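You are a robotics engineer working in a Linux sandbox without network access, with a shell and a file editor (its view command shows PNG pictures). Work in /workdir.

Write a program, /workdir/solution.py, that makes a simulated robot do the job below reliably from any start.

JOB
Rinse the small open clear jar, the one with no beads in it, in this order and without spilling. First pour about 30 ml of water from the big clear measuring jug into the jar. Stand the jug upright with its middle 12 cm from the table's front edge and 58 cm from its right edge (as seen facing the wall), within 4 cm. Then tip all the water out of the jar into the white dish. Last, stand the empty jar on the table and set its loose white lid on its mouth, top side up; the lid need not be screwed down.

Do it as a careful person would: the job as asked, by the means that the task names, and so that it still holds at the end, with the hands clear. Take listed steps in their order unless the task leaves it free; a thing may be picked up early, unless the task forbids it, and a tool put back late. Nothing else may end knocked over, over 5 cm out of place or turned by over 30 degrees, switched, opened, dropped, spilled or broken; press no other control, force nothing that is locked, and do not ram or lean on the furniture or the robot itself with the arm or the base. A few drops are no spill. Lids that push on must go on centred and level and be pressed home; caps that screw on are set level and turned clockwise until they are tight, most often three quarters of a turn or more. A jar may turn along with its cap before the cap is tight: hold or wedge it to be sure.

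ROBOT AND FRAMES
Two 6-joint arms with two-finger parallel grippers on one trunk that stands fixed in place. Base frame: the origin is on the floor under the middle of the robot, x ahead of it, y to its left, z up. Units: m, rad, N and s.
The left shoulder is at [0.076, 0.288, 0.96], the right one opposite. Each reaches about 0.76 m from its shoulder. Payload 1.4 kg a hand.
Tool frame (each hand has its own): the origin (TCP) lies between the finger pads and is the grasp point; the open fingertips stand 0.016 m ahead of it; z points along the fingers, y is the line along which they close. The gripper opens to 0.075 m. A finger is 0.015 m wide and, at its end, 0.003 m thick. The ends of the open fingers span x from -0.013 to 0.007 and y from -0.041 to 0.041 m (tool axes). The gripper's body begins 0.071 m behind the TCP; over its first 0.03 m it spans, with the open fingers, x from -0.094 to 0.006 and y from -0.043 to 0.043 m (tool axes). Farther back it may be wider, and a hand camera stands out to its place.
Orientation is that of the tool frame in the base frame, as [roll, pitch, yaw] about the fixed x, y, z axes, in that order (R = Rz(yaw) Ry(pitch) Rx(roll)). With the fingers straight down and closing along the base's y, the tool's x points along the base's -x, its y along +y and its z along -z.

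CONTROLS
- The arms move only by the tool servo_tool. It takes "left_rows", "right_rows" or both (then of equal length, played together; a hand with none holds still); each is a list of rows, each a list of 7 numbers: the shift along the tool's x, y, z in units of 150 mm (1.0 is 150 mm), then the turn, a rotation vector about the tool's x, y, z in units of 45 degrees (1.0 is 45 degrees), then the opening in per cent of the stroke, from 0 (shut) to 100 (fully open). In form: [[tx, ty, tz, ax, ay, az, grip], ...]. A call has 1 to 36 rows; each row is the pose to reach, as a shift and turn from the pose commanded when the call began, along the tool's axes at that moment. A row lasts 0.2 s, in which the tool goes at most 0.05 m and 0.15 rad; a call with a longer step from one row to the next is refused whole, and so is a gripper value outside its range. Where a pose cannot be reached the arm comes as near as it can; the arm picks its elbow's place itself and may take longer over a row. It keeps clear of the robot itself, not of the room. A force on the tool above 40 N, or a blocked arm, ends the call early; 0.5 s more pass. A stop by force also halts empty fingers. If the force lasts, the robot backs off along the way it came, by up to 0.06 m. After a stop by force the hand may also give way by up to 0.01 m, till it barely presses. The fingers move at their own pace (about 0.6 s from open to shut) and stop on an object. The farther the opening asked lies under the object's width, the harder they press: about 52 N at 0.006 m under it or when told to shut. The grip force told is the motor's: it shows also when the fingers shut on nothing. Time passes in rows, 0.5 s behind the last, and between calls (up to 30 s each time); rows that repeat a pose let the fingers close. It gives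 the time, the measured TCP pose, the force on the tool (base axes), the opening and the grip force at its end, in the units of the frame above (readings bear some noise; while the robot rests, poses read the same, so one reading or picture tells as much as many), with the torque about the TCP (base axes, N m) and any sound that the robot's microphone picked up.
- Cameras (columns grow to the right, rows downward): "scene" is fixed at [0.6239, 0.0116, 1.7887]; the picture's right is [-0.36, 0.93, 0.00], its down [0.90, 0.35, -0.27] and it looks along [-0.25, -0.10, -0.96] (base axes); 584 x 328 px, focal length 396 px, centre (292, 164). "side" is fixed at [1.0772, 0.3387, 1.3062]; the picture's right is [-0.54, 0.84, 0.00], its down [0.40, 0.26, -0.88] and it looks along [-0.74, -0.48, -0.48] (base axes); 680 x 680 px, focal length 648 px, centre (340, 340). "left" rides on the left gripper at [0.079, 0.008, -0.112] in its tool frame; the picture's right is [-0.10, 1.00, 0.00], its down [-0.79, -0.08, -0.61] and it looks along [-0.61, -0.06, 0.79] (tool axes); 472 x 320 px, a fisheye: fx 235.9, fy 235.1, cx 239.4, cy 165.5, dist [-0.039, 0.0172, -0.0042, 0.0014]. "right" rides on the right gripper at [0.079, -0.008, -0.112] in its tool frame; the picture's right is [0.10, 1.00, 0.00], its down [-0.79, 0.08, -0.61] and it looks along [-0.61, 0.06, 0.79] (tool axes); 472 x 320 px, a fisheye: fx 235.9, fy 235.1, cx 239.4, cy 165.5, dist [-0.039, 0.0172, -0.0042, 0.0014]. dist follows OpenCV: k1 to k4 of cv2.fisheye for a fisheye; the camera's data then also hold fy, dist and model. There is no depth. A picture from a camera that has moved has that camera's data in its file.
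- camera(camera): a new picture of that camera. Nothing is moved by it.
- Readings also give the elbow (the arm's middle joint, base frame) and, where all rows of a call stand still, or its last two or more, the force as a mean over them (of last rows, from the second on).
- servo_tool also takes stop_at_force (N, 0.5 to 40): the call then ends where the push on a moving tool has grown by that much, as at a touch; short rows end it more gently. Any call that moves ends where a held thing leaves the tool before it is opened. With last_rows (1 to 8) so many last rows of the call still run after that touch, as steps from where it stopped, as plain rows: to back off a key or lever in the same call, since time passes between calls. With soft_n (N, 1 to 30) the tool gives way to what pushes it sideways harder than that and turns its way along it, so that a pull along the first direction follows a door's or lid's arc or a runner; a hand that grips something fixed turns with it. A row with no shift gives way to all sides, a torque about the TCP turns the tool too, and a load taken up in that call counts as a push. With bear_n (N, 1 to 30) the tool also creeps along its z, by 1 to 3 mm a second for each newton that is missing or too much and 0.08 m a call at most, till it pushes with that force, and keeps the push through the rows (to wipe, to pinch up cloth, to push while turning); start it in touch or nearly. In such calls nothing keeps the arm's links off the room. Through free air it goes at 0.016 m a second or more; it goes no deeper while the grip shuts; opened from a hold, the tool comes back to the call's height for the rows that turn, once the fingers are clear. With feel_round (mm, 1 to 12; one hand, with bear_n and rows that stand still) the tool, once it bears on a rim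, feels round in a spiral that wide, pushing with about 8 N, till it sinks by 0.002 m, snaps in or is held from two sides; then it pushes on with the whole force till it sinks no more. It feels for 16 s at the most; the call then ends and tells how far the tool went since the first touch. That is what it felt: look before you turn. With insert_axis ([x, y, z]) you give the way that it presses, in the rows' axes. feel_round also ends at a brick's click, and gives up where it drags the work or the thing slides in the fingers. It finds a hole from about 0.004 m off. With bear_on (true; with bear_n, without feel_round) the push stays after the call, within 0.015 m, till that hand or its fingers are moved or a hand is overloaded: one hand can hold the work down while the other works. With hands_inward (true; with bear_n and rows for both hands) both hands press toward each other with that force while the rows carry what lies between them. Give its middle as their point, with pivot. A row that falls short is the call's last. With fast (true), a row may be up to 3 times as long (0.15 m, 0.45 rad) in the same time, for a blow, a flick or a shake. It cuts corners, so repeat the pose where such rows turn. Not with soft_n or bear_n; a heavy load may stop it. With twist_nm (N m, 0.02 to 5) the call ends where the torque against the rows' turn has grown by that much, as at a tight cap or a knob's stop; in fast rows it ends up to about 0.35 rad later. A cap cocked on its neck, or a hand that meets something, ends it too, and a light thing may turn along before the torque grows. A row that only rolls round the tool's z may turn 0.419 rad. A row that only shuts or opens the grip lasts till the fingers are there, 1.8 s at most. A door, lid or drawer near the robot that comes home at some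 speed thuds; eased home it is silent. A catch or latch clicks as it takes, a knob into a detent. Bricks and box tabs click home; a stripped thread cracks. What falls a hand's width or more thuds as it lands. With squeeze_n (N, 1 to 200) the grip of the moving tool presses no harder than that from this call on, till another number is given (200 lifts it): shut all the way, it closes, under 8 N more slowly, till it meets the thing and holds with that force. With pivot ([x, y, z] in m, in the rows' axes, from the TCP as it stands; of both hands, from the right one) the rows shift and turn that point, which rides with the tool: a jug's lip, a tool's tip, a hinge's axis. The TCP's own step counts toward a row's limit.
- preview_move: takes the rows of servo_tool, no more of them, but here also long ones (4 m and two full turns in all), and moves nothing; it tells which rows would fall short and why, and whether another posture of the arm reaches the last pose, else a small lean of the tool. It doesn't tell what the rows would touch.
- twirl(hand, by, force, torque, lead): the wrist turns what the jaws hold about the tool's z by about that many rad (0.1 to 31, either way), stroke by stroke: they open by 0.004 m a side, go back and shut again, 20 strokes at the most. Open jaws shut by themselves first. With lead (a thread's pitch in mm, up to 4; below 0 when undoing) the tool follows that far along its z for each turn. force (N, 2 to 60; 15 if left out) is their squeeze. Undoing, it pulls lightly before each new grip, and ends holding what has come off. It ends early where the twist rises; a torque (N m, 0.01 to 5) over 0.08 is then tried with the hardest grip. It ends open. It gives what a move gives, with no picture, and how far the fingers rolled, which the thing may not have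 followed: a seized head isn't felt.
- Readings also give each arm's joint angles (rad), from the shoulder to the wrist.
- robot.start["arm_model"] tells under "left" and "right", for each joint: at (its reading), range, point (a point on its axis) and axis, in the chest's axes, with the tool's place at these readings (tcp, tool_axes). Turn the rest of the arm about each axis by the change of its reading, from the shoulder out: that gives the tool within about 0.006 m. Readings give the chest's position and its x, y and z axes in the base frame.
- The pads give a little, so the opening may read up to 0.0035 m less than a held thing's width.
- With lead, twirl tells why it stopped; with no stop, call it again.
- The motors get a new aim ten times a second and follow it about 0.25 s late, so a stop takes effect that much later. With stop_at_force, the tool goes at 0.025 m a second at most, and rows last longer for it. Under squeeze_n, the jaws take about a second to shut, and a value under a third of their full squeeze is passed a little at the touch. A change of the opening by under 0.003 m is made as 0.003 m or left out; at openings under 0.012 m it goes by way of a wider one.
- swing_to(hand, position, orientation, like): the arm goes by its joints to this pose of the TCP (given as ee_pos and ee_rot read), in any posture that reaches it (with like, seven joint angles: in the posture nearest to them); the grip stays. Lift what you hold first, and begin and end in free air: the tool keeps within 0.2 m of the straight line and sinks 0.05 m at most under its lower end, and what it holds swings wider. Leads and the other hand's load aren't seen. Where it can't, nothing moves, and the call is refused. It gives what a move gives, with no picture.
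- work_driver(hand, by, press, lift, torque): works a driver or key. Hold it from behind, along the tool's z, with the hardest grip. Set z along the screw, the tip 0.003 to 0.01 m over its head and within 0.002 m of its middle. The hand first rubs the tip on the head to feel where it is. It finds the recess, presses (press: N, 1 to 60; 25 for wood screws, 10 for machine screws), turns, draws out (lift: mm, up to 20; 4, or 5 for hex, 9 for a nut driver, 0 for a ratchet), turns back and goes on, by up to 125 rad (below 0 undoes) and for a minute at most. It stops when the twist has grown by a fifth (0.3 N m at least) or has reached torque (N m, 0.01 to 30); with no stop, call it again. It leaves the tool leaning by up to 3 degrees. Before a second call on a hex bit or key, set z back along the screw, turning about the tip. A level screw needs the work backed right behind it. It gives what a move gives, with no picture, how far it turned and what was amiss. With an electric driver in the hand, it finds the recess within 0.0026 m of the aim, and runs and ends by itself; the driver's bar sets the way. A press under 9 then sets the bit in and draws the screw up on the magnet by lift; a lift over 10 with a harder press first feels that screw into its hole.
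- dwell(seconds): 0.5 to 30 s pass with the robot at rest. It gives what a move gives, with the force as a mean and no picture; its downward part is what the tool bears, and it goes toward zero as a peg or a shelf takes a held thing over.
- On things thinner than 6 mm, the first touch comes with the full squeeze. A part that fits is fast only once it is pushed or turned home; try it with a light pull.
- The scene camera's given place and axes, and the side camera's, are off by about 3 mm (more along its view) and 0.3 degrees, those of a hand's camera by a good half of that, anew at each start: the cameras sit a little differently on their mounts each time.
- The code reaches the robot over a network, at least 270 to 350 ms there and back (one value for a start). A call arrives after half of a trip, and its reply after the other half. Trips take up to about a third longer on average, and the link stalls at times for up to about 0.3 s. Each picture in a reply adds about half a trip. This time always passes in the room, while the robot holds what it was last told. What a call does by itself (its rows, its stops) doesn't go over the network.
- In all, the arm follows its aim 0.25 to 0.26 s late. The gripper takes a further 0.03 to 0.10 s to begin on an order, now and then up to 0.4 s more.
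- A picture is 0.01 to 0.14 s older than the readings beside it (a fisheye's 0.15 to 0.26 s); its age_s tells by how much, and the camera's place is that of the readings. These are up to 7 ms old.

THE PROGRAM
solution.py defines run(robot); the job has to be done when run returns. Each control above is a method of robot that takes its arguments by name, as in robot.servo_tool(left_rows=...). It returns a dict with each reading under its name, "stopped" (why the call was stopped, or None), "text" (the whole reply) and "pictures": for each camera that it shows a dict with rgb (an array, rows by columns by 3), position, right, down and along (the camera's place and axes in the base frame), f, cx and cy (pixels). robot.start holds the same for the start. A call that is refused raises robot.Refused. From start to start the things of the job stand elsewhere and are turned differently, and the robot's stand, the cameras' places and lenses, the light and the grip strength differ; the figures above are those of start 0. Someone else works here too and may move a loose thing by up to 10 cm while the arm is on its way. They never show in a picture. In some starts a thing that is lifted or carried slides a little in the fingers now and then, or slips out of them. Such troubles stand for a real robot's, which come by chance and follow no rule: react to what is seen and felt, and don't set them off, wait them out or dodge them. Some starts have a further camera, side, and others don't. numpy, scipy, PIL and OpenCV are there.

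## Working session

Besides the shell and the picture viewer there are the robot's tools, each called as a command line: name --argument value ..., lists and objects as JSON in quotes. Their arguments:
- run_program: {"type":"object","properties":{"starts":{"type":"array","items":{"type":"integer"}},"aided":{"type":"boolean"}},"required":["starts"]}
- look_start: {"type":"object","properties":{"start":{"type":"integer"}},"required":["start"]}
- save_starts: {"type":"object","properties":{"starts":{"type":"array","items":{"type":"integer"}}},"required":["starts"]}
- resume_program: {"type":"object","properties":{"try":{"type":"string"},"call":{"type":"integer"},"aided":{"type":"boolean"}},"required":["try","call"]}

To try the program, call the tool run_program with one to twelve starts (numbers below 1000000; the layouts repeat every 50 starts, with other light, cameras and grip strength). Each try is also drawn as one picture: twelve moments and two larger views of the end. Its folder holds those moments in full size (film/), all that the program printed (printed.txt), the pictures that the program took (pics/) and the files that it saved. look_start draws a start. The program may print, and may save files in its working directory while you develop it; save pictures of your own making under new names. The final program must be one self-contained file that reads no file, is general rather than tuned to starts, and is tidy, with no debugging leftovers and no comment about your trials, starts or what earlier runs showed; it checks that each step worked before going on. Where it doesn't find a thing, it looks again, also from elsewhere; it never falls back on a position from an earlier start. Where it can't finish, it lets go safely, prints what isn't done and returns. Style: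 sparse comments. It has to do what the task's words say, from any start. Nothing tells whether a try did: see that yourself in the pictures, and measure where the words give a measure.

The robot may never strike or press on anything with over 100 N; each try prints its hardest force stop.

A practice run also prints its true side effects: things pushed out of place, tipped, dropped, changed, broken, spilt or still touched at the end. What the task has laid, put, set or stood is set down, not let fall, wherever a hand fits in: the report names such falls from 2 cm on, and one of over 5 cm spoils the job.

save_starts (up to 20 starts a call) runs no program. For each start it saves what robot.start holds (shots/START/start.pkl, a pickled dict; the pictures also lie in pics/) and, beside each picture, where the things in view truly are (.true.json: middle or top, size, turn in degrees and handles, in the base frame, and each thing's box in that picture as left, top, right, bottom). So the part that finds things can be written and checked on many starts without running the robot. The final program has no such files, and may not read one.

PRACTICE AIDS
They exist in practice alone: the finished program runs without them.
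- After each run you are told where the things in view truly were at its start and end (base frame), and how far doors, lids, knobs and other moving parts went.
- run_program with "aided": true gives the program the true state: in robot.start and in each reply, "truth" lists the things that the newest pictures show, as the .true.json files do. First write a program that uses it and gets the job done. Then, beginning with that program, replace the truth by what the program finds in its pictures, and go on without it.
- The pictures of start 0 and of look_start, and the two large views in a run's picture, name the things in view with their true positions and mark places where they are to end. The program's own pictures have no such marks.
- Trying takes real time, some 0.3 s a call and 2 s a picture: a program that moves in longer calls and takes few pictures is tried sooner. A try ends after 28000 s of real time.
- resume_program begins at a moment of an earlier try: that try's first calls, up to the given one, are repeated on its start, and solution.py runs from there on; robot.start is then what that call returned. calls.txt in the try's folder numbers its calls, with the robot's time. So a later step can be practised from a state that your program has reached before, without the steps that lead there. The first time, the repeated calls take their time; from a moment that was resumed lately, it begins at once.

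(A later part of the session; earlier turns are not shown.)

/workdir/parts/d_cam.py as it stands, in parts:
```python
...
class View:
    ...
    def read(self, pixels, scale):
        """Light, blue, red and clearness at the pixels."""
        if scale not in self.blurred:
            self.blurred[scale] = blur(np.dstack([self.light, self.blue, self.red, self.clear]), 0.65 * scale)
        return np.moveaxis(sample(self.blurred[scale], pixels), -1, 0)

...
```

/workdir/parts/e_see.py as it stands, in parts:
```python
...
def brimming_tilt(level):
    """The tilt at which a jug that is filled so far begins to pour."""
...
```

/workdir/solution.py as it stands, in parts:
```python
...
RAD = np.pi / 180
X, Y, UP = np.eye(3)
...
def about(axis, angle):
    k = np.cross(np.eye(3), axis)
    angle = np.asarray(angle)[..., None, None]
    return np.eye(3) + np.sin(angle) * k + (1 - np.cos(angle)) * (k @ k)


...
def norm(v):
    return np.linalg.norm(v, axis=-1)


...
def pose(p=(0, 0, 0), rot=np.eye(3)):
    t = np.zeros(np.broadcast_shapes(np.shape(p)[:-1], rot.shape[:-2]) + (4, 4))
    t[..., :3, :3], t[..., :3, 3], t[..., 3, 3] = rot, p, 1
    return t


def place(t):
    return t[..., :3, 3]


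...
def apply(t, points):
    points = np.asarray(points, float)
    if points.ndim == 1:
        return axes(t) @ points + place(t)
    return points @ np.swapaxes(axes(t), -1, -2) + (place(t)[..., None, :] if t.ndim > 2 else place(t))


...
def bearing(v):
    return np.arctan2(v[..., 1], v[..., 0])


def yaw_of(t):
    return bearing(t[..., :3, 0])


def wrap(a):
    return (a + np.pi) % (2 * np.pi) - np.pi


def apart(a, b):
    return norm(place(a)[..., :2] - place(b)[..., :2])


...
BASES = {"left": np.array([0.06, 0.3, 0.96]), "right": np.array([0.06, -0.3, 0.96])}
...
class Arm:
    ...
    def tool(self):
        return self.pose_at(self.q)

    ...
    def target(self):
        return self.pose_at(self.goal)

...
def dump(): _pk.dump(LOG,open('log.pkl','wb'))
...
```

```bash
cd /workdir && cat parts/h_job.py
```

```text
# --------------------------------------------------------------------- job

WANTED_ML = 30.0
JUG_FROM_FRONT, JUG_FROM_RIGHT = 0.12, 0.58
FOUND = {"jar": 0.25, "lid": 0.42, "dish": 0.24, "jug": 0.45}
TRIES = 6


def mirrored(arm, x, y, z, yaw, lean):
    side = 1 if arm.side == "left" else -1
    return pose([x, side * y, z], aim(side * yaw * RAD, lean * RAD))


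class Job:
    def __init__(self, robot):
        self.robot, self.table = robot, Table()
        self.arms = self.left, self.right = Arm(robot, "left"), Arm(robot, "right")
        self.planner = Planner(self.arms, self.table)
        self.things, self.grips = self.table.things, {}
        self.overview, self.jug_measured, self.level = None, False, USUAL_LEVEL
        self.misses = dict.fromkeys(FOUND, 0)
        self.poured = 0.0

    # Looking

    def see(self, arm=None):
        camera = arm.side if arm else "scene"
        view = View(self.robot.camera(camera=camera)["pictures"][camera], arm)
        for other in self.arms:
            if other is not arm:
                centres, radii = other.balls(other.q, load=LOADS[None])
                view.mask_balls(centres, radii)
        return view

    def park(self, arm):
        if arm.target[2, 3] < CRUISE_Z:
            arm.rise(CRUISE_Z - arm.target[2, 3])
        arm.opening = 0.0
        self.planner.go(arm, mirrored(arm, 0.2, 0.5, 1.0, 52, 11))

    def prepare(self):
        for arm in self.arms:
            arm.opening, views = 0.0, []
            if arm.target[2, 3] < 0.95:
                arm.move(pose([*place(arm.target)[:2], 0.96], aim(0, 20 * RAD)))
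            for stop in ((0.45, 0.28, 0.99, 45, 25), (0.33, 0.3, 0.99, -20, 10), (0.2, 0.5, 1.0, 52, 11)):
                self.planner.go(arm, mirrored(arm, *stop))
                views.append(self.see(arm))
            arm.calibrate(wrist_skew(views))
        for view in views:
            view.at = self.right.pose_at(view.q) @ view.mount
        views.append(self.see())
        front = table_edge(views, vec(0.6, -0.5, TABLE_Z), Y, -X)
        right = front and table_edge(views, vec(0.62 - front, -0.45, TABLE_Z), 0.4 * X, -Y)
        if right is None:
            raise Trouble("the table's edges were not found")
        self.table.front, self.table.right = 0.6 - front, -0.45 - right
        self.survey(views[-1])

    def survey(self, view):
        """Finds the things from above; what has not moved keeps its finer place."""
        self.overview = view
        for name in FOUND:
            foot, score = locate(name, view, self.table.spots(0.003))
            if score < FOUND[name] or self.misses[name] > 1:
                self.things.pop(name, None)
            elif name not in self.things or apart(self.things[name], pose(foot)) > 0.02:
                self.note(name, view, foot)
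        self.table.map_clutter(view)

    def note(self, name, view, foot):
        self.things[name] = pose(foot)
        if name == "jug":
            self.things[name], self.jug_measured = measure_jug([view], [foot])[0], False

    def find(self, name):
        """A thing's pose; where the fixed camera has missed it, the hands look over the table."""
        for y in (0.25, 0.0, -0.25):
            if name not in self.things:
                arm, middle = self.right if y < 0 else self.left, vec(self.table.front + 0.17, y, TABLE_Z)
                self.planner.go(arm, self.planner.viewpoint(arm, middle, 0.38, (-0.7, 0, 0.7), 0, 65 * RAD))
                view, feet = self.see(arm), self.table.spots(0.003)
                foot, score = locate(name, view, feet[np.abs(feet[:, 1] - y) < 0.22])
                if score > FOUND[name] + 0.08:
                    self.note(name, view, foot)
                self.park(arm)
        if name not in self.things:
            raise Trouble("the %s was not found" % name)
        return self.things[name]

    def confirm(self, name, view):
        """Updates a thing's place from a close view; true if it stands where it was thought to."""
        thought = place(self.things[name])
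        for reach, more in ((0.024, 0.0), (0.12, 0.1)):
            foot, score = locate(name, view, spots(thought, reach, 0.003))
            if score > FOUND[name] + more:
                self.things[name], self.misses[name] = pose(foot, axes(self.things[name])), 0
                return norm((foot - thought)[:2]) < 0.022
        self.misses[name] += 1
        raise Trouble("the %s is not where it was" % name)

    def look_at_jug(self, likely_yaw=None):
        arm, views, feet = self.right, [], []
        arm.opening = 0.0
        for side in (1, -1):
            middle = place(self.things["jug"]) + 0.08 * UP
            azimuth = bearing(middle - BASES["right"]) + side * 50 * RAD
            self.planner.go(arm, self.planner.viewpoint(arm, middle, 0.27, (-0.38, 0.42 * side, 0.82), azimuth, 52 * RAD))
            views.append(self.see(arm))
            if not self.confirm("jug", views[-1]):
                raise Trouble("the jug has been moved")
            feet.append(place(self.things["jug"]))
        if likely_yaw is None:
            foot, score = locate("jug", self.overview, spots(feet[0], 0.024, 0.003))
            if score > FOUND["jug"]:
                views, feet = views + [self.overview], feet + [foot]
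        self.things["jug"], self.level = measure_jug(views, feet, likely_yaw)
        self.jug_measured = True

    def check_unmoved(self, name, view):
        foot, score = locate(name, view, spots(place(self.things[name]), 0.12, 0.003))
        if score > FOUND[name] and apart(pose(foot), self.things[name]) > 0.025:
            raise Trouble("the %s has been moved" % name)

    # Picking up and setting down

    def easiest(self, arm, grip, thing):
        tools = thing @ grip.poses
        twist = np.abs(wrap(bearing(tools[:, :3, 2]) - bearing(place(thing) - BASES[arm.side])))
        ease = grip.ease(self.planner, arm, tools)
        best = np.argmax(ease.clip(None, 0.8) - 0.15 * twist)
        return grip.poses[best], ease[best]

    def reach_for(self, arm, grip, grasp=None):
        """Brings the open hand round the thing, having seen just before that it is there."""
        name, arm.opening = grip.thing, grip.opening
        for _ in range(3):
            chosen = self.easiest(arm, grip, self.things[name])[0] if grasp is None else grasp
            self.planner.go(arm, grip.before(self.things[name] @ chosen), grip.touches if name == "jug" else ())
            if name == "jug":
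                self.check_unmoved(name, self.see())
            if name == "jug" or self.confirm(name, self.see(arm)):
                return arm.move(self.things[name] @ chosen, 0.05)
        raise Trouble("the %s does not stay in place" % name)

    def lift(self, arm, grip):
        name = grip.thing
        self.grips[arm] = grip
        arm.grip(0.0, squeeze_n=grip.squeeze)
        if not grip.widths[0] < arm.width < grip.widths[1]:
            self.let_go(arm)
            self.jug_measured &= name != "jug"
            raise Trouble("the fingers missed the %s" % name)
        held = inv(arm.tool) @ self.things.pop(name)
        if grip is not BY_RIM:
            held[1, 3] = 0.0
        arm.holds, arm.held, arm.held_width = name, held, arm.width
        if name == "jug":
            arm.bear(JUG_WEIGHT)
        arm.rise(CARRY_HEIGHT, 0.04, learn=0)
        if name == "jug":
            arm.weigh()

    def let_go(self, arm):
        grip, arm.holds = self.grips.pop(arm), None
        arm.grip(grip.opening)
        arm.move(grip.before(arm.target), 0.06)

    def set_down(self, arm, where):
        name, end = arm.holds, where @ inv(arm.held)
        self.planner.go(arm, shifted(end, UP * CARRY_HEIGHT))
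        arm.move(shifted(end, UP * (0 if arm.weight else -0.003)), 0.03, learn=0)
        if arm.weight:
            arm.bear(0.0)
        self.things[name] = where
        self.let_go(arm)

    def best_stand(self, arm, feet, worth, turn_cost=0.1):
        """Of these places, in any turn, the one where the held thing is best set down."""
        index, yaw = combinations(np.arange(len(feet)), np.arange(-180, 180, 10) * RAD)
        stands = pose(feet[index], about(UP, yaw))
        tools = stands @ inv(arm.held)
        grip = self.grips[arm]
        ease = np.minimum(self.planner.ease(arm, tools), self.planner.ease(arm, grip.before(tools), (), grip.opening, LOADS[None]))
        turned = np.abs(wrap(bearing(tools[:, :3, 1]) - bearing(arm.target[:3, 1])))
        return stands[np.argmax(2 * ease.clip(None, 0.6) + worth[index] - turn_cost * turned)]

    def put_aside(self, arm):
        feet, now = self.table.spots(0.02), place(arm.target @ arm.held)
        spare = self.table.room(feet) - POSTS[arm.holds][2]
        worth = (spare / 0.02).clip(None, 1) * 2 - 4 * norm((feet - now)[:, :2])
        top = np.argsort(-worth)[:60]
        self.set_down(arm, self.best_stand(arm, feet[top], worth[top]))

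    def recover(self):
        for arm in self.arms:
            if arm.holds:
                self.put_aside(arm)
            elif arm in self.grips:
                self.let_go(arm)
            self.park(arm)
        self.survey(self.see())

    # Filling the jar

    @property
    def jug_goal(self):
        return vec(self.table.front + JUG_FROM_FRONT, self.table.right + JUG_FROM_RIGHT, TABLE_Z)

    def handle_ease(self, jugs):
        return BY_HANDLE.ease(self.planner, self.right, jugs @ BY_HANDLE.poses[0], WHOLE_JUG)

    def turn_jug(self):
        """Takes the jug by its rim and stands it so that its handle is easier to take."""
        arm, jug = self.right, self.things["jug"]
        feet = spots(place(jug), 0.12, 0.03)
        feet = feet[(self.table.room(feet, WHOLE_JUG) > 0.066) & (norm(feet - self.jug_goal) > 0.06)]
        feet = np.concatenate([feet, place(jug)[None]])
        index, by = combinations(np.arange(len(feet)), np.arange(-165, 166, 15) * RAD)
        share = np.linspace(0, 1, 5)[:, None]
        ways = pose(place(jug) + share[..., None] * (feet[index] - place(jug)), about(UP, yaw_of(jug) + share * by))
        askew = np.abs(wrap(yaw_of(ways[-1]) - bearing(feet[index] - BASES["right"])))
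        worth = self.handle_ease(ways[-1]).clip(0, 0.7) * 2 - 0.5 * askew - 3 * norm(feet[index] - place(jug)) - 0.1 * np.abs(by)
        options = []
        for grasp in BY_RIM.poses[BY_RIM.ease(self.planner, arm, jug @ BY_RIM.poses) > 0.1]:
            carry = self.planner.ease(arm, shifted(ways @ grasp, UP * CARRY_HEIGHT), WHOLE_JUG, 0.01, load_balls("jug", inv(grasp)))
            ease = np.minimum(carry.min(0), BY_RIM.ease(self.planner, arm, ways[[0, -1]] @ grasp).min(0))
            score = worth + ease.clip(None, 0.6) + 30 * (ease - 0.15).clip(None, 0)
            options.append((score.max(), grasp, ways[-1, np.argmax(score)]))
        if not options:
            raise Trouble("the jug is out of reach")
        _, grasp, stand = max(options, key=lambda option: option[0])
        self.reach_for(arm, BY_RIM, grasp)
        self.lift(arm, BY_RIM)
        self.jug_measured = False
        self.set_down(arm, stand)
        self.look_at_jug(yaw_of(stand))

    def pour_ease(self, feet):
        """How well the jar could be filled at these places, and then be taken from beside the jug."""
        onset, held = brimming_tilt(self.level), self.right.held if self.right.holds else inv(BY_HANDLE.poses[0])
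        tilts = onset + np.array([-EARLY, -5 * RAD, 7 * RAD])[:, None]
        jugs = pouring(feet, tilts, onset)
        pour = self.planner.ease(self.right, jugs @ inv(held), WHOLE_JUG + ("jar",), 0.02, load_balls("jug", held)).min(0)
        take = JAR_TO_TIP.ease(self.planner, self.left, pose(feet)[:, None] @ JAR_TO_TIP.poses[::2], WHOLE_JUG).max(1)
        return np.min([pour, take, (norm((feet - self.jug_goal)[:, :2]) - 0.1) / 0.03], 0)

    def move_jar(self):
        arm = max(self.arms, key=lambda a: min(0.3, self.easiest(a, JAR_TO_MOVE, self.things["jar"])[1]))
        for other in self.arms:
            if other is not arm:
                self.park(other)
        feet = self.table.spots(0.02)
        feet = feet[(self.table.room(feet, ("jar",)) > 0.045) & (norm(feet - place(self.things["jar"])) < 0.35)]
        worth = (3 * self.pour_ease(feet).clip(None, 0.8) + 12 * self.table.room(feet, ("jar",)).clip(0, 0.07)
                 - 2 * norm(feet - place(self.things["jar"])))
        self.reach_for(arm, JAR_TO_MOVE)
        self.lift(arm, JAR_TO_MOVE)
        top = np.argsort(-worth)[:30]
        self.set_down(arm, self.best_stand(arm, feet[top], worth[top]))
        self.things["jar"] = pose(place(self.things["jar"]))
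        if arm is self.right:
            self.park(arm)

    def watch_jar(self):
        self.left.opening = 0.0
        for _ in range(3):
            foot = place(self.things["jar"])
            azimuth = bearing(foot - BASES["right"]) - 80 * RAD
            self.planner.go(self.left, self.planner.viewpoint(self.left, foot + UP * JAR_RING_Z, 0.2, (-0.42, -0.34, 0.84), azimuth, 24 * RAD))
            view = self.see(self.left)
            if self.confirm("jar", view):
                return view
        raise Trouble("the jar does not stay in place")

    def watch_jug(self, jar, trust):
        """Corrects the jug's pose in the right hand by what the left hand sees of it."""
        arm, view = self.right, self.see(self.left)
        if locate("jar", view, spots(jar, 0.006, 0.002))[1] < 0.7 * FOUND["jar"]:
            raise Trouble("the jar has been moved")
        thought, grip = arm.tool @ arm.held, place(inv(arm.held))
        spread = np.array([0.005, 0.004, 0.005, 0.015, 0.04, 0.03])
        swings = (0,) if trust < 1 else np.array([0, -8, 8, -16, 16]) * RAD
        starts = [thought @ pose(grip, about(Y, swing)) @ pose(-grip) for swing in swings]
        fits = [fit(rate_jug_edges, view, start, spread, (3.0, 2.0, 1.0), grip) for start in starts]
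        seen, score = fits[np.argmax([score for _, score in fits] - 0.3 * np.abs(swings))]
        if score < 0.4:
            raise Trouble("the jug was not seen over the jar")
        arm.held = inv(arm.tool) @ between(thought, seen, trust)
        return view

    def pour(self):
        arm, onset = self.right, brimming_tilt(self.level)
        jar = place(self.things["jar"])

        def tool(tilt):
            return pouring(jar, tilt, onset) @ inv(arm.held)

        self.planner.go(arm, tool(onset - EARLY))
        dry = self.watch_jug(jar, 1.0)
        for tilt in onset - np.array([12, 5, 5]) * RAD:
            arm.move(tool(tilt), 0.04, apply(arm.held, JUG_LIP), learn=0)
            dry = self.watch_jug(jar, 0.6)
        dry = None if self.poured else dry
        for _ in range(3):
            rise = 0.0
            for _ in range(60):
                if self.poured + 1.3 * rise >= WANTED_ML or tilt > onset + 12 * RAD:
                    break
                tilt += 0.05 * RAD * max(0, (9 if self.poured < 12 else 6) - rise)
                arm.follow([arm.solve(tool(tilt))], learn=0)
                self.poured, before = water_in_jar(self.see(self.left), jar, dry), self.poured
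                rise = max(0, self.poured - before)
            arm.follow(arm.solve(tool(tilt - np.array([3, 5]) * RAD)), learn=0)
            self.robot.dwell(seconds=1.5)
            self.poured = water_in_jar(self.see(self.left), jar, dry)
            if self.poured > WANTED_ML - 4:
                break
            tilt -= 1.0 * RAD
            arm.move(tool(tilt), 0.02, apply(arm.held, JUG_LIP), learn=0)
        arm.run(arm.solve(tool(np.linspace(tilt - 6 * RAD, onset - EARLY, 12))), 0.06)
        if self.poured < WANTED_ML - 6:
            raise Trouble("too little water ran into the jar")

    def fill(self):
        for name in FOUND:
            self.find(name)
        if not self.jug_measured:
            self.look_at_jug()
        for _ in range(3):
            if self.handle_ease(self.things["jug"][None])[0] < 0.25:
                self.turn_jug()
        for _ in range(3):
            foot = place(self.things["jar"])
            if self.pour_ease(foot[None])[0] < 0.3:
                self.move_jar()
                foot = place(self.things["jar"])
            self.watch_jar()
            if norm(place(self.things["jar"]) - foot) < 0.025:
                break
        self.reach_for(self.right, BY_HANDLE)
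        self.lift(self.right, BY_HANDLE)
        self.pour()
        print("About %.0f ml are in the jar." % self.poured)

    def stand_jug(self):
        arm = self.right
        self.park(self.left)
        if not arm.holds:
            self.find("jug")
            self.look_at_jug()
            if apart(self.things["jug"], pose(self.jug_goal)) < 0.02:
                return self.park(arm)
            grip = BY_HANDLE if self.handle_ease(self.things["jug"][None])[0] > 0.25 else BY_RIM
            self.reach_for(arm, grip)
            self.lift(arm, grip)
        feet = spots(self.jug_goal, 0.016, 0.008)
        stand = self.best_stand(arm, feet, -20 * norm(feet - self.jug_goal))
        self.jug_measured = False
        self.set_down(arm, stand @ pose(0.006 * X))
        self.park(arm)
        view = self.see()
        self.confirm("jug", view)
        if apart(self.things["jug"], pose(self.jug_goal)) > 0.028:
            raise Trouble("the jug does not stand at its place")

    # Emptying and closing the jar

    def see_past_load(self, arm):
        view = self.see(arm)
        view.mask_balls(apply(arm.tool, arm.load[:, :3]), arm.load[:, 3])
        return view

    def plan_tipping(self):
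        """The jar's poses as a function of its tilt, and a pose beside them from which the dish can be seen."""
        arm, dish = self.left, place(self.things["dish"])
        choices = combinations(np.arange(-180, 180, 10) * RAD, np.arange(-45, 46, 15) * RAD, (-0.2, 0, 0.2), (0.008, 0.022))
        tilts = np.array([30, 50, 70, 90, 105, 118])[:, None] * RAD
        held = arm.held @ pose(rot=about(UP, bearing(inv(arm.held)[:3, 2])))
        tools = tipping(dish, *choices, tilts) @ inv(held)
        ease = self.planner.ease(arm, tools, ("dish",)).min(0)
        turned = np.abs(wrap(bearing(tools[0, :, :3, 1]) - bearing(arm.target[:3, 1])))
        best = np.argmax(ease.clip(None, 0.8) - 0.25 * np.abs(choices[1]) - 0.3 * np.abs(choices[2]) - 5 * choices[3] - 0.05 * turned)
        if ease[best] < 0:
            raise Trouble("the jar cannot be tipped over the dish")
        return lambda tilt: tipping(place(self.things["dish"]), *[c[best] for c in choices], np.asarray(tilt) * RAD) @ inv(held)

    def stand_jar(self):
        """Stands the jar where its lid is easily brought to it."""
        arm, feet, lid = self.left, self.table.spots(0.02), place(self.find("lid"))
        room = self.table.room(feet)
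        feet, room = feet[room > 0.04], room[room > 0.04]
        capping = BY_SKIRT.ease(self.planner, arm, pose(feet + UP * LID_SEAT)[:, None] @ BY_SKIRT.poses[::3]).max(1)
        worth = 2 * capping.clip(None, 0.8) + 20 * room.clip(0, 0.065) - 3 * norm(feet - lid)
        top = np.argsort(-worth)[:30]
        self.set_down(arm, self.best_stand(arm, feet[top], worth[top]))
        self.things["jar"] = pose(place(self.things["jar"]))

    def empty(self):
        arm = self.left
        for name in ("dish", "lid", "jar"):
            self.find(name)
        self.reach_for(arm, JAR_TO_TIP)
        self.lift(arm, JAR_TO_TIP)
        for _ in range(3):
            tool = self.plan_tipping()
            beside = tool(30) @ pose(vec(0, np.array([-0.06, 0.06]), 0))
            self.planner.go(arm, beside[np.argmax(self.planner.ease(arm, beside).clip(None, 0.6) - apart(beside, arm.target))])
            if self.confirm("dish", self.see_past_load(arm)):
                break
        else:
            raise Trouble("the dish does not stay in place")
        arm.move(tool(33), 0.06)
        # Tipped slowly, the water would cling to the jar's wall and run off beside the dish.
        arm.follow(arm.solve(tool(np.r_[35, 39, np.arange(45, 108, 7.6), 112, 116, 118])), learn=0)
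        self.robot.dwell(seconds=3)
        arm.run(arm.solve(tool(np.linspace(118, 30, 20))), 0.14)
        self.stand_jar()
        view = self.see(arm)
        self.confirm("jar", view)
        if water_in_jar(view, place(self.things["jar"])) > 11:
            raise Trouble("there is still water in the jar")

    def lid_seen(self, view, thought, shift, tilt):
        lid, score = fit(rate_lid_edges, view, thought, np.array([shift] * 3 + [tilt, tilt, 0]), (3.0, 2.0, 1.0))
        if score < 0.3:
            raise Trouble("the lid is not where it was")
        return lid

    def cap(self):
        arm = self.left
        self.find("jar")
        self.find("lid")
        self.reach_for(arm, BY_SKIRT)
        self.things["lid"] = self.lid_seen(self.see(arm), self.things["lid"], 0.004, 0.005)
        floor = self.things["lid"][2, 3]
        for _ in range(4):
            self.lift(arm, BY_SKIRT)
            self.set_lid(floor)
            seat = shifted(self.things["jar"], UP * LID_SEAT)
            lid = self.things["lid"] = self.lid_seen(self.see(arm), seat, 0.005, 0.1)
            if apart(lid, seat) < 0.005 and lid[2, 3] - seat[2, 3] < 0.003 and lid[2, 2] > np.cos(5 * RAD):
                return self.park(arm)
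            arm.move(shifted(arm.target, place(lid) - place(seat) - UP * BY_SKIRT.up), 0.04)
        raise Trouble("the lid does not sit on the jar")

    def set_lid(self, floor):
        arm = self.left
        for _ in range(3):
            above = self.best_stand(arm, place(self.things["jar"])[None] + UP * (JAR_HEIGHT + 0.035), np.zeros(1), 0.3)
            self.planner.go(arm, above @ inv(arm.held))
            arm.held = inv(arm.tool) @ self.lid_seen(self.see(arm), arm.tool @ arm.held, 0.004, 0.04)
            view = self.see_past_load(arm)
            if self.confirm("jar", view):
                break
        else:
            raise Trouble("the jar does not stay in place")
        foot, _ = refine(rate_jar, view, np.r_[place(self.things["jar"])[:2], floor], (1.5, 1.0), 0.001)
        self.things["jar"] = pose(foot)
        mouth = pose(foot + UP * JAR_HEIGHT, axes(above)) @ inv(arm.held)
        arm.move(shifted(mouth, UP * 0.012), 0.04, learn=0.6)
        arm.move(shifted(mouth, UP * 0.004), 0.02, learn=0.6)
        arm.move(shifted(mouth, UP * (LID_SEAT - JAR_HEIGHT - 0.002)), 0.015, learn=0)
        self.let_go(arm)


def run(robot):
    job = Job(robot)
    steps = [(job.prepare, "finding the table"), (job.fill, "pouring 30 ml into the jar"), (job.stand_jug, "standing the jug"),
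             (job.empty, "emptying the jar into the dish"), (job.cap, "setting the lid on the jar")]
    failures = 0
    while steps:
        try:
            if failures:
                job.recover()
            if failures >= TRIES:
                break
            steps[0][0]()
            steps, failures = steps[1:], 0
        except (Trouble, robot.Refused) as trouble:
            print("While %s: %s." % (steps[0][1], trouble))
            failures += 1
            if failures > TRIES + 1:
                break
    print("Not done: %s." % "; ".join(what for _, what in steps) if steps else "Done.")
```

```bash
cd /workdir && cat dev/dbg.py && cat dev/dry.py && cat dev/common.py
```

```text
import pickle as _pk, time as _tm
LOG=[]
class Spy:
    def __init__(s,r): s._r=r; s.start=r.start; s.last=r.start; LOG.append(('start',{},r.start,{}))
    def __getattr__(s,n):
        f=getattr(s._r,n)
        def g(**kw):
            r=f(**kw); s.last=r; LOG.append((n,kw,r,{}))
            if 'out of reach' in r.get('text','') or r.get('stopped'): print('!!',len(LOG)-1,r.get('stopped'),[l for l in r['text'].split('\n') if 'reach' in l or 'clear' in l])
            return r
        return g
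def note(**kw): LOG[-1][3].update(kw)
def truth(r,name):
    c=[t for t in r.get('truth',[]) if t['name']==name]
    if name=='sorting dish':
        tb=[t for t in LOG[0][2]['truth'] if t['name']=='work table'][0]['top'][:2]
        c=[t for t in c if min(np.linalg.norm(np.array(t['centre'][:2])-tb-o) for o in ([-.07,.33],[.01,.42]))>0.01]
    return c[0] if c else None
def true_jug(r):
    """pose from centre, handle, yaw, tilt"""
    from scipy.optimize import least_squares
    t=truth(r,'water jug')
    if t is None: return None
    c=np.array(t['centre']); h=np.array(t['handles'][0]); return t,c,h
def state(A,tag=''):
    e=inv(A.target)@A.tool
    note(tag=tag,side=A.side,cmd=A.command.copy(),goal=A.goal.copy(),q=A.q.copy(),drag=A.drag.copy(),sag=A.weight*A.sag(A.q),skew=A.skew.copy(),bias=A.bias.copy())
    print(len(LOG)-1,tag,A.side[0],'t%.1f'%LOG[-1][2].get('clock',0),'dp',np.round((A.tool[:3,3]-A.target[:3,3])*1e3,1),'dq',np.round((A.q-A.goal)/RAD,2),'bias',np.round(A.bias/RAD,1),'m%.2f'%margin(A.command),'w',A.width)
def dump(): _pk.dump(LOG,open('log.pkl','wb'))
np.set_printoptions(precision=4,suppress=True,linewidth=200)
def jug_true(r):
    t=truth(r,'water jug'); c=np.array(t['centre']); h=np.array(t['handles'][0]); v=c-h
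    yaw=np.arctan2(v[1],v[0]); pitch=np.arctan2(-v[2],np.hypot(v[0],v[1]))-np.arctan2(0.0075,0.0805)
    if t['tilt']>45: yaw=t['yaw']*RAD+np.pi
    if t['tilt']==0: pitch=0
    rot=about(UP,yaw)@about(Y,pitch)
    return pose(c-rot@[-0.0145,0,0.0725],rot),pitch/RAD,t['tilt']
def jugshow(R):
    J,p,tl=jug_true(R.robot.last); H=inv(R.tool)@J; G=inv(H)
    print('     jug tilt %.1f/%d'%(p,tl),'lip',np.round(apply(J,[0.0715,0,0.145]),4),'G',np.round(1e3*G[:3,3],1),'lean %.1f'%(np.arctan2(G[0,2],-G[2,2])/RAD))
    return H
def run(robot):
    try: main(Spy(robot))
    finally: dump()
# planning dry run: perfect robot, perception replaced by truth.  usage: dry.py [v] [move] starts...
exec(open('dev/common.py').read())
import io,contextlib,time,traceback
args=sys.argv[1:]; VERB='v' in args; MOVE='move' in args; S=[int(a) for a in args if a.isdigit()] or STARTS
class Refused(Exception): pass
class Robot:
    Refused=Refused
    def __init__(s,d,T):
        s.start=d; s.T={k:tool_of(d,k) for k in('left','right')}; s.w={'left':0.075,'right':0.075}; s.th=things_of(T); s.tb=T['work table']['top']; s.att={}; s.ml=0; s.t=0; s.pics=0; s.ev=[]; s.minm=9
    def rep(s):
        r={'text':'','stopped':None}
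        for k in s.T: r[k+'_ee_pos']=place(s.T[k]); r[k+'_ee_rot']=Rotation.from_matrix(axes(s.T[k])).as_euler('xyz'); r[k+'_gripper_width']=s.w[k]
        return r
    def servo_tool(s,**kw):
        for k in s.T:
            rows=kw.get(k+'_rows')
            if not rows: continue
            a=np.array(rows); assert len(a)<=36; P=pose(a[:,:3]*0.15,turn(a[:,3:6]*np.pi/4)); D=inv(np.concatenate([np.eye(4)[None],P[:-1]]))@P; s.t+=0.2*len(a)+0.85
            assert norm(place(D)).max()<0.05 and norm(turn_of(axes(D))).max()<0.15,(norm(place(D)).max(),norm(turn_of(axes(D))).max())
            s.T[k]=s.T[k]@P[-1]; w=a[-1,6]*0.00075
            if k in s.att:
                n,H=s.att[k]; s.th[n]=s.T[k]@H
                if w>0.03: del s.att[k]; s.w[k]=w; s.th[n]=pose(place(s.th[n])*[1,1,0]+UP*(TABLE_Z+(LID_SEAT if n=='lid' and apart(s.th[n],s.th['jar'])<0.01 else 0)),about(UP,yaw_of(s.th[n])))
                elif n=='jug' and s.th[n][2,2]<np.cos(60*RAD): s.ml+=4
                elif n=='jar' and s.th[n][2,2]<0: s.ml=0
            else:
                s.w[k]=w
                if 'squeeze_n' in kw:
                    n=min(s.th,key=lambda n:norm(place(s.T[k])-apply(s.th[n],UP*dict(jug=.11,jar=.03,lid=.01,dish=9)[n]))-(0.05 if n=='jug' else 0))
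                    s.att[k]=(n,inv(s.T[k])@s.th[n]); rim=n=='jug' and apply(inv(s.th[n]),place(s.T[k]))[2]>0.11
                    s.w[k]=dict(jug=0.007 if rim else 0.02,jar=0.043,lid=0.044)[n]; s.ev.append('rim' if rim else n+k[0]*(n=='jar'))
        return s.rep()
    def dwell(s,**kw): return s.rep()
class V:
    q=np.zeros(6); mount=np.eye(4)
    def mask_balls(s,*a): pass
def see(s,arm=None): RB.pics+=1; return V()
Job.see=see
def locate(name,view,feet): p=place(RB.th[name]); return p,(0.7 if norm((feet-p)[:,:2]).min()<0.01 else 0)
def measure_jug(*a): return RB.th['jug'],0.037
def wrist_skew(v): return np.zeros(6)
def table_edge(v,start,along,out): return 0.6-(RB.tb[0]-0.4) if out[0] else -0.45-(RB.tb[1]-0.75)
def fit(rate,view,start,*a): return RB.th['jug' if rate is rate_jug_edges else 'lid'],1
def refine(*a): return place(RB.th['jar']),1
def water_in_jar(*a): return RB.ml
def mc(s,view):
    c=vec(*np.meshgrid(np.arange(150)*CELL,-0.75+np.arange(360)*CELL))
    s.to_clutter=np.float32(np.min([norm(c-[x,y])-r for x,y,r in((.3,-.08,.035),(.28,-.13,.035),(.33,-.53,.05),(.37,-.42,.035),(.4,-.335,.035),(.33,.33,.04))]+[0.33-c[...,0]],0).clip(0))
Table.map_clutter=mc
_go=Planner.go
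def go(s,arm,goal,skip=()):
    path,e=s.route(arm,goal,skip); RB.minm=min(RB.minm,e); fn=sys._getframe(1).f_code.co_name
    if VERB or e<0.12: RB.ev.append('(%s %.2f)'%(fn,e))
    if e<-1e-6: raise Trouble('no way in '+fn)
    arm.run(path,0.09 if arm.holds else 0.18)
Planner.go=go
_run=Arm.run
def arun(s,path,speed,**o):
    m=margin(path).min()
    if m<0.01: RB.ev.append('(margin %.2f %s)'%(m,sys._getframe(2).f_code.co_name))
    _run(s,path,speed,**o)
Arm.run=arun
for st in S:
    d,T=load(st)
    if not all(k in T for k in('water jug','spare bead jar','jar lid')): continue
    RB=Robot(d,T); t0=time.time(); out=io.StringIO()
    if MOVE:
        rnd=np.random.default_rng(st)
        for n in('jar','lid','dish'):
            for _ in range(50):
                p=shifted(RB.th[n],heading(rnd.uniform(0,7))*rnd.uniform(0.05,0.1))
                if RB.tb[0]-0.365<p[0,3]<RB.tb[0]-0.06 and all(apart(p,RB.th[m])>(0.1 if m=='jug' else 0.07) for m in RB.th if m!=n): RB.th[n]=p; break
    try:
        with contextlib.redirect_stdout(out): run(RB)
    except Exception: print(traceback.format_exc()[-900:]); break
    txt=[l for l in out.getvalue().split('\n') if l and not l.startswith(('About','Done'))]
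    if txt or any(e[0]=='(' for e in RB.ev) or len(S)<15: print(st,'t%.0f p%d cpu%.0f'%(RB.t,RB.pics,time.time()-t0),' '.join(RB.ev)[:200],txt[:2])
    else: print(st,''.join(dict(rim='R',jug='J',jarl='l',jarr='r',lid='c')[e] for e in RB.ev),end='; ')
import pickle,json,glob,os,sys
for f in sorted(glob.glob('/workdir/parts/*.py')): exec(compile(open(f).read(),f,'exec'))
np.set_printoptions(legacy='1.25')
np.set_printoptions(precision=4,suppress=True,linewidth=180)
STARTS=sorted(int(x) for x in os.listdir('/workdir/shots') if os.path.exists(f'/workdir/shots/{x}/start.pkl'))
def load(s):
    d=pickle.load(open(f'/workdir/shots/{s}/start.pkl','rb')); T={}
    for f in glob.glob(f'/workdir/shots/{s}/pics/*.true.json'):
        for t in json.load(open(f))['things']:
            if t['name']=='sorting dish': T.setdefault('dishes',[]).append(t)
            else: T[t['name']]=t
    tb=np.array(T['work table']['top'][:2])
    T['sorting dish']=[t for t in T['dishes'] if min(np.linalg.norm(np.array(t['centre'][:2])-tb-o) for o in ([-.07,.33],[.01,.42]))>0.01][0]
    return d,T
def big(rgb,k): return cv2.resize(np.ascontiguousarray(rgb[:,:,::-1]),None,fx=k,fy=k,interpolation=cv2.INTER_CUBIC)
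def dots(im,uv,k,col=(0,0,255),r=1,off=(0,0)):
    for u,v in np.asarray(uv).reshape(-1,2):
        if abs(u)<5000 and abs(v)<5000: cv2.circle(im,(int(round(((u-off[0]+0.5)*k-0.5)*8)),int(round(((v-off[1]+0.5)*k-0.5)*8))),int(r*8),col,-1,cv2.LINE_AA,3)
def grid(ims,nc,f='/workdir/dev/m.png'):
    H=max(i.shape[0] for i in ims); W=max(i.shape[1] for i in ims)
    ims=[cv2.copyMakeBorder(i if i.ndim==3 else cv2.cvtColor(i,cv2.COLOR_GRAY2BGR),0,H-i.shape[0],0,W-i.shape[1],0) for i in ims]
    while len(ims)%nc: ims.append(ims[0]*0)
    cv2.imwrite(f,np.vstack([np.hstack(ims[i:i+nc]) for i in range(0,len(ims),nc)]))
def label(im,t): cv2.putText(im,str(t),(4,16),0,0.5,(0,255,255),1); return im
def runlog(n): return pickle.load(open(glob.glob(f'/workdir/runs/{int(n):03d}_*')[0]+'/log.pkl','rb'))
def runlog(n,s='*'): return pickle.load(open(glob.glob(f'/workdir/runs/{int(n):03d}_start{s}')[0]+'/log.pkl','rb'))
def tool_of(r,side): return pose(r[side+'_ee_pos'],Rotation.from_euler('xyz',r[side+'_ee_rot']).as_matrix())
def tr(r,name,L=None):
    c=[t for t in r.get('truth',[]) if t['name']==name]
    if name=='sorting dish':
        tb=[t for t in (L[0][2] if L else r)['truth'] if t['name']=='work table'][0]['top'][:2]
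        c=[t for t in c if min(np.linalg.norm(np.array(t['centre'][:2])-tb-o) for o in ([-.07,.33],[.01,.42]))>0.01]
    return c[0] if c else None
def moves(L,side):
    C=tool_of(L[0][2],side); q=joints(side,C); out=[]
    for i,(n,kw,r,nt) in enumerate(L):
        if n!='servo_tool': continue
        rows=kw.get(side+'_rows'); qn=joints(side,tool_of(r,side))
        if rows:
            path=[joints(side,C@pose(np.array(w[:3])*0.15,turn(np.array(w[3:6])*np.pi/4))) for w in rows]
            w=rows[-1]; C=C@pose(np.array(w[:3])*0.15,turn(np.array(w[3:6])*np.pi/4))
            out.append((i,np.array(path),q,qn))
        q=qn
    return out

def ring(radius,z,n=36): a=np.arange(n)*2*np.pi/n; return vec(radius*np.cos(a),radius*np.sin(a),z)
class Fake:
    def __init__(s,st): s.start=st
def arm_of(r,side,skew=None):
    A=Arm(Fake(r),side)
    if skew is not None: A.calibrate(skew)
    return A
def views(L,cam,skew=None):
    out=[]; last=L[0][2]
    for i,(n,kw,r,nt) in enumerate(L):
        if 'left_ee_pos' in r: last=r
        if cam in r.get('pictures',{}): out.append((i,View(r['pictures'][cam],arm_of(last,cam,skew) if cam in('left','right') else None),r))
    return out

def jug_of(t):
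    c=np.array(t['centre']); h=np.array(t['handles'][0]); v=c-h
    yaw=np.arctan2(v[1],v[0]); pitch=np.arctan2(-v[2],np.hypot(v[0],v[1]))-np.arctan2(0.0075,0.0805)
    y2=t['yaw']*RAD+np.pi
    if t['tilt']>45 or (t['tilt']==0 and abs(wrap(y2-yaw))<0.03): yaw=y2
    if t['tilt']==0: pitch=0
    rot=about(UP,yaw)@about(Y,pitch)
    return pose(c-rot@[-0.0145,0,0.0725],rot)
def things_of(T):
    return dict(jug=jug_of(T['water jug']),**{k:standing(*T[n]['centre'][:2]) for k,n in(('jar','spare bead jar'),('lid','jar lid'),('dish','sorting dish')) if n in T})
def plot(series,xr,yr,size=(400,160),title=''):
    im=np.full((size[1],size[0],3),255,'u1'); f=lambda x,y: np.stack([(np.asarray(x)-xr[0])/(xr[1]-xr[0])*size[0],(1-(np.asarray(y)-yr[0])/(yr[1]-yr[0]))*size[1]],-1).clip(-5000,5000).astype(np.int32)
    cv2.polylines(im,[f([0,0],yr)],False,(200,200,200)); cv2.polylines(im,[f(xr,[0,0])],False,(200,200,200))
    for x,y,col in series: cv2.polylines(im,[f(x,y)],False,col,1,cv2.LINE_AA)
    cv2.rectangle(im,(0,0),(size[0]-1,size[1]-1),(0,0,0)); cv2.putText(im,str(title),(4,14),0,0.45,(0,0,0),1); return im
COL={'left':(0,160,0),'right':(255,0,0),'scene':(0,0,255)}
```

```bash
cd /workdir && (timeout 560 python3 dev/dry.py 2>&1 | sed -e 's/(\(prepare\|park\) 0\.[0-9]*)//g' -e 's/(margin 0.0[0-9] prepare)//g' | cut -c1-220) | tail -60
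```

```text
0 t265 p43 cpu2    rim jarl jug jarl lid []
1 t223 p40 cpu1   jarl jug jarl lid []
2 t236 p41 cpu2    rim jug jarl lid []
3 RJlc; 4 t259 p41 cpu3  (margin -0.01 prepare) rim jarl jug jarl lid []
6 t258 p43 cpu2   rim jarl jug jarl lid []
7 t265 p43 cpu2   rim jarl jug jarl lid []
8 t269 p43 cpu2   rim jarl jug jarl lid []
9 RlJlc; 10 t264 p43 cpu2   rim jarl jug jarl lid []
11 t249 p43 cpu2  rim jarl jug jarl lid []
12 RJlc; 13 t256 p43 cpu3    rim jarl jug jarl lid []
14 t207 p37 cpu1   jug jarl lid []
15 t194 p37 cpu1    jug jarl lid []
16 t256 p42 cpu2   rim jarl jug jarl lid []
17 t265 p41 cpu3   rim jarl jug jarl lid []
18 t220 p41 cpu1    jarl jug jarl lid []
19 t233 p42 cpu3   rim jug jarl lid []
20 t279 p43 cpu2  rim jarl jug jarl lid []
21 t202 p39 cpu1    jug jarl lid []
22 t216 p40 cpu1    jarl jug jarl lid []
23 t198 p39 cpu1  (margin -0.01 prepare) jug jarl lid []
24 t257 p43 cpu2   rim jarl jug jarl lid []
25 t263 p43 cpu2   rim jarl jug jarl lid []
26 t223 p38 cpu1   jarl jug jarl lid []
27 t195 p36 cpu1   jug jarl lid []
28 t268 p41 cpu2   rim jarl jug jarl lid []
29 t234 p40 cpu3    rim jug jarl lid []
30 t255 p41 cpu3  (margin -0.00 prepare) rim jarl jug jarl lid []
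31 t201 p39 cpu1    jug jarl lid []
32 lJlc; 33 t270 p41 cpu2   rim jarl (reach_for 0.09) jug jarl lid []
34 t260 p40 cpu3   rim jarl jug jarl lid []
35 t262 p43 cpu2   rim jarl jug jarl lid []
36 t223 p41 cpu1   jarl jug jarl lid []
37 t222 p41 cpu1   jarl jug jarl lid []
38 t233 p42 cpu1    rim jug jarl lid []
39 t260 p43 cpu2   rim jarl jug jarl lid []
40 t221 p40 cpu1  jarl jug jarl lid []
41 t241 p42 cpu2   rim jug jarl lid []
42 t223 p40 cpu1   jarl jug jarl lid []
43 t225 p38 cpu1    jarl jug jarl lid []
44 t204 p40 cpu1   jug jarl lid []
45 t256 p43 cpu3    rim jarl jug jarl lid []
46 t277 p40 cpu3  (margin -0.00 prepare) rim jarl jug jarl lid []
47 t262 p41 cpu3    rim jarl jug jarl lid []
48 t308 p45 cpu2  (margin -0.00 prepare)  rim rim jarr jug jarl lid []
49 t230 p42 cpu2   rim jug jarl lid []
```

```bash
cd /workdir && cat > dev/hooks.py <<'EOF'

import pickle as _pk, sys as _sys
np.set_printoptions(precision=1,suppress=True,linewidth=200,legacy='1.25')
LOG=[]; TXT=[]; TRUE={}; JOB=[]; CLK=[0]
def say(*a): TXT.append('%d t%.0f '%(len(LOG)-1,CLK[0])+' '.join(str(x) for x in a))
def _where():
    f=_sys._getframe(2); out=[]
    while f:
        if isinstance(f.f_locals.get('self'),Job) and not f.f_code.co_name.startswith('_'): out.append(f.f_code.co_name)
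        f=f.f_back
    return '/'.join(out[::-1])
def _jug(t):
    c=np.array(t['centre']); h=np.array(t['handles'][0]); v=c-h
    yaw=np.arctan2(v[1],v[0]); pitch=np.arctan2(-v[2],np.hypot(v[0],v[1]))-np.arctan2(0.0075,0.0805)
    y2=t['yaw']*RAD+np.pi
    if t['tilt']>45 or (t['tilt']==0 and abs(wrap(y2-yaw))<0.03): yaw=y2
    if t['tilt']==0: pitch=0
    rot=about(UP,yaw)@about(Y,pitch)
    return pose(c-rot@[-0.0145,0,0.0725],rot)
def _truth(r):
    if 'truth' not in r: return
    tb=[t for t in LOG[0][2]['truth'] if t['name']=='work table'][0]['top'][:2]
    for t in r['truth']:
        n={'water jug':'jug','spare bead jar':'jar','jar lid':'lid','sorting dish':'dish'}.get(t['name'])
        if n=='dish' and min(np.linalg.norm(np.array(t['centre'][:2])-tb-o) for o in ([-.07,.33],[.01,.42]))<0.01: continue
        if n:
            p=_jug(t) if n=='jug' else pose(np.array(t['centre'])-UP*dict(jar=.029,lid=.006,dish=.0115)[n])
            if n in TRUE and apart(p,TRUE[n])>0.02 and JOB and n in JOB[0].things and apart(JOB[0].things[n],p)>0.02 and apart(JOB[0].things[n],TRUE[n])<0.015: say('*** MOVED',n,(place(p)-place(TRUE[n]))*1e3)
            TRUE[n]=p; TRUE[n+'_tilt']=t['tilt']
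class Spy:
    def __init__(s,r): s._r=r; s.start=r.start; s.Refused=r.Refused; LOG.append(('start',{},r.start,{})); _truth(r.start)
    def __getattr__(s,n):
        f=getattr(s._r,n)
        def g(**kw):
            r=f(**kw); CLK[0]=r.get('clock',CLK[0]); nt={'where':_where()}
            if JOB:
                nt['things']={k:v.copy() for k,v in JOB[0].things.items()}; nt['level']=JOB[0].level
                nt['arms']={a.side:dict(q=a.q.copy(),goal=a.goal.copy(),skew=a.skew.copy(),bias=a.bias.copy(),held=a.held.copy(),holds=a.holds,weight=a.weight,tool=a.tool,reading=a.reading,width=a.width) for a in JOB[0].arms}
            LOG.append((n,kw,r,nt)); _truth(r)
            if 'out of reach' in r.get('text','') or r.get('stopped'): say('!!',r.get('stopped'),nt['where'])
            for l in r.get('text','').split('\n'):
                if 'sound' in l or 'heard' in l: say('SOUND',l[:100])
            return r
        return g
def _wrap(cls,name,after):
    f=getattr(cls,name) if cls else globals()[name]
    def g(*a,**k):
        try: out=f(*a,**k)
        except Trouble as e:
            if not hasattr(e,'said'): e.said=1; say('TROUBLE in',name,':',e)
            raise
        after(out,*a,**k); return out
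    setattr(cls,name,g) if cls else globals().__setitem__(name,g)
def _err(n,p): return (place(p)-place(TRUE[n]))*1e3 if n in TRUE else place(p)*1e3
_init=Job.__init__
def _i(s,r): _init(s,r); JOB.append(s)
Job.__init__=_i
_SC=[0]
_wrap(None,'locate',lambda o,*a:_SC.__setitem__(0,o[1]))
_FIT=[]
_wrap(None,'fit',lambda o,*a:_FIT.append(round(float(o[1]),2)))
def _fits(): o=list(_FIT); _FIT.clear(); return o
_wrap(Job,'prepare',lambda o,s:say('skew',s.left.skew[3:]/RAD,s.right.skew[3:]/RAD,'edges %.3f %.3f'%(s.table.front,s.table.right)))
_wrap(Job,'survey',lambda o,s,v:say('survey',{k:_err(k,p).round().tolist() for k,p in s.things.items()}))
_wrap(Job,'confirm',lambda o,s,n,v:say('confirm',n,o,'%.2f'%_SC[0],_err(n,s.things[n])))
_wrap(Job,'look_at_jug',lambda o,s,*a:say('jug',_err('jug',s.things['jug']),'yaw %.1f'%(wrap(yaw_of(s.things['jug'])-(yaw_of(TRUE['jug']) if TRUE else 0))/RAD),'level %.4f onset %.1f'%(s.level,brimming_tilt(s.level)/RAD)))
_wrap(Job,'lift',lambda o,s,arm,g:say('lift',g.thing,arm.side,'w %.4f'%arm.width,'weight %.1f'%arm.weight,'track',(place(arm.tool)-place(arm.target))*1e3))
_wrap(Job,'set_down',lambda o,s,arm,w:say('set_down',place(w)*1e3))
_wrap(Job,'reach_for',lambda o,s,arm,g,*a:say('reach',g.thing,'track',(place(arm.tool)-place(arm.target))*1e3))
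def _wj(o,s,*a):
    J=s.right.tool@s.right.held; t='tilt %.1f'%(np.arccos(J[2,2])/RAD)
    if TRUE: t+=' true %.1f lip err %s true lip-jar %s'%(np.arccos(TRUE['jug'][2,2])/RAD,(apply(J,JUG_LIP)-apply(TRUE['jug'],JUG_LIP))*1e3,(apply(TRUE['jug'],JUG_LIP)-place(TRUE['jar']))@about(UP,bearing(place(TRUE['jar'])-BASES['right']))*1e3)
    say('watch_jug',_fits(),t)
_wrap(Job,'watch_jug',_wj)
def _w(o,*a):
    s=JOB[0]; t=''
    if s.right.holds: t='tilt %.1f goal %.1f'%(np.arccos((s.right.tool@s.right.held)[2,2])/RAD,np.arccos((s.right.target@s.right.held)[2,2])/RAD)+(' true %.1f %s'%(np.arccos(TRUE['jug'][2,2])/RAD,(apply(TRUE['jug'],JUG_LIP)-place(TRUE['jar']))@about(UP,bearing(place(TRUE['jar'])-BASES['right']))*1e3) if TRUE else '')
    say('ml %.1f'%o,t)
_wrap(None,'water_in_jar',_w)
_wrap(Job,'lid_seen',lambda o,s,*a:say('lid_seen',_fits(),_err('lid',o),'tilt %.1f'%(np.arccos(min(1,o[2,2]))/RAD)))
_wrap(Job,'set_lid',lambda o,s,*a:say('set_lid jar',_err('jar',s.things['jar'])))
for _n in ('fill','stand_jug','empty','cap','recover','turn_jug','move_jar'): _wrap(Job,_n,lambda o,s,n=_n:say('== end',n))
_run=run
def run(robot):
    try: _run(Spy(robot))
    finally:
        _pk.dump(LOG,open('log.pkl','wb')); open('log.txt','w').write('\n'.join(TXT)+'\n')
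EOF
cat > dev/mk.sh <<'EOF'
#!/bin/bash
cd /workdir
python3 - "$@" <<'P'
import glob,sys
src='\n\n\n'.join(open(f).read().strip('\n') for f in sorted(glob.glob('parts/*.py')))+'\n'
for a in sys.argv[1:]: src+=open('dev/%s.py'%a).read()
compile(src,'s','exec'); open('solution.py','w').write(src); print(len(src.split('\n')),'lines')
P
EOF
chmod +x dev/mk.sh && dev/mk.sh hooks
```

```text
1408 lines
```

run_program --starts '[21,0]' --aided true

```text
start 21: the program ran to its end; ended at 403 s after 137 calls; force stops 0; side effects: none; picture: runs/016_start21/film.png
truly, at the start (base frame, m): water jug middle [0.515, -0.294, 0.832], turned 174.0 degrees; spare bead jar middle [0.406, 0.016, 0.789], turned -177.0 degrees; work table top [0.75, 0.0, 0.76], turned -90.0 degrees; sorting dish middle [0.551, 0.139, 0.772], turned -110.0 degrees; jar lid middle [0.45, 0.1, 0.766], turned -90.0 degrees
truly, at the end (base frame, m): water jug middle [0.445, -0.113, 0.832], turned -132.0 degrees; spare bead jar middle [0.406, 0.016, 0.789], turned -177.0 degrees; work table top [0.75, 0.0, 0.76], turned -90.0 degrees; sorting dish middle [0.551, 0.139, 0.772], turned -110.0 degrees; jar lid middle [0.45, 0.1, 0.766], turned -90.0 degrees
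truly, parts that move: kitchen scale tare button slides from 0 (shut) to 2 (open) mm: -0 at the start, -0 to -0 on the way, -0 at the end; round-nose pliers handle turns from 0 (shut) to 15 (open) degrees: -0 at the start, -0 to -0 on the way, -0 at the end; cleaner time key slides from 0 (shut) to 2 (open) mm: -0 at the start, -0 to -0 on the way, -0 at the end; cleaner start key slides from 0 (shut) to 2 (open) mm: -0 at the start, -0 to -0 on the way, -0 at the end; bead drop turns from -125 (shut) to 125 (open) degrees: -101.1 at the start, -101.1 to -101.1 on the way, -101.1 at the end
While pouring 30 ml into the jar: the jug was not seen over the jar.
While pouring 30 ml into the jar: the jug was not seen over the jar.
While pouring 30 ml into the jar: the jug was not seen over the jar.
While pouring 30 ml into the jar: the jug was not seen over the jar.
While pouring 30 ml into the jar: the jug was not seen over the jar.
While pouring 30 ml into the jar: the jug was not seen over the jar.
Not done: pouring 30 ml into the jar; standing the jug; emptying the jar into the dish; setting the lid on the jar.

start 0: the program ran to its end; ended at 405 s after 144 calls; force stops 0; side effects: jug tipped; spilled 244 ml or g; jug was dropped, not set down; something was spilt; picture: runs/016_start0/film.png
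truly, at the start (base frame, m): water jug middle [0.561, -0.297, 0.832], turned -95.0 degrees; spare bead jar middle [0.619, 0.098, 0.789], turned -128.0 degrees; work table top [0.8, 0.0, 0.76], turned -90.0 degrees; sorting dish middle [0.476, 0.191, 0.772], turned -60.0 degrees; jar lid middle [0.5, 0.1, 0.766], turned -90.0 degrees
truly, at the end (base frame, m): water jug middle [1.102, 0.874, 0.067], turned 120.0 degrees; spare bead jar middle [0.452, -0.037, 0.789], turned -128.0 degrees; work table top [0.8, 0.0, 0.76], turned -90.0 degrees; sorting dish middle [0.476, 0.191, 0.772], turned -60.0 degrees; jar lid middle [0.5, 0.1, 0.766], turned -90.0 degrees
truly, parts that move: round-nose pliers handle turns from 0 (shut) to 15 (open) degrees: -0 at the start, -0 to -0 on the way, -0 at the end; cleaner time key slides from 0 (shut) to 2 (open) mm: -0 at the start, -0 to -0 on the way, -0 at the end; bead drop turns from -125 (shut) to 125 (open) degrees: -101.1 at the start, -101.1 to -101.1 on the way, -101.1 at the end; bead drop turns from -125 (shut) to 125 (open) degrees: -101.1 at the start, -101.1 to -101.1 on the way, -101.1 at the end; bead drop turns from -125 (shut) to 125 (open) degrees: -67.2 at the start, -67.2 to -67.2 on the way, -67.2 at the end; kitchen scale tare button slides from 0 (shut) to 2 (open) mm: -0 at the start, -0 to -0 on the way, -0 at the end
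While pouring 30 ml into the jar: the jug was not seen over the jar.
While pouring 30 ml into the jar: the jug was not seen over the jar.
While pouring 30 ml into the jar: the jug was not seen over the jar.
While pouring 30 ml into the jar: the right arm stopped: it lost the jug.
While pouring 30 ml into the jar: the jug was not found.
While pouring 30 ml into the jar: the jug was not found.
Not done: pouring 30 ml into the jar; standing the jug; emptying the jar into the dish; setting the lid on the jar.
```

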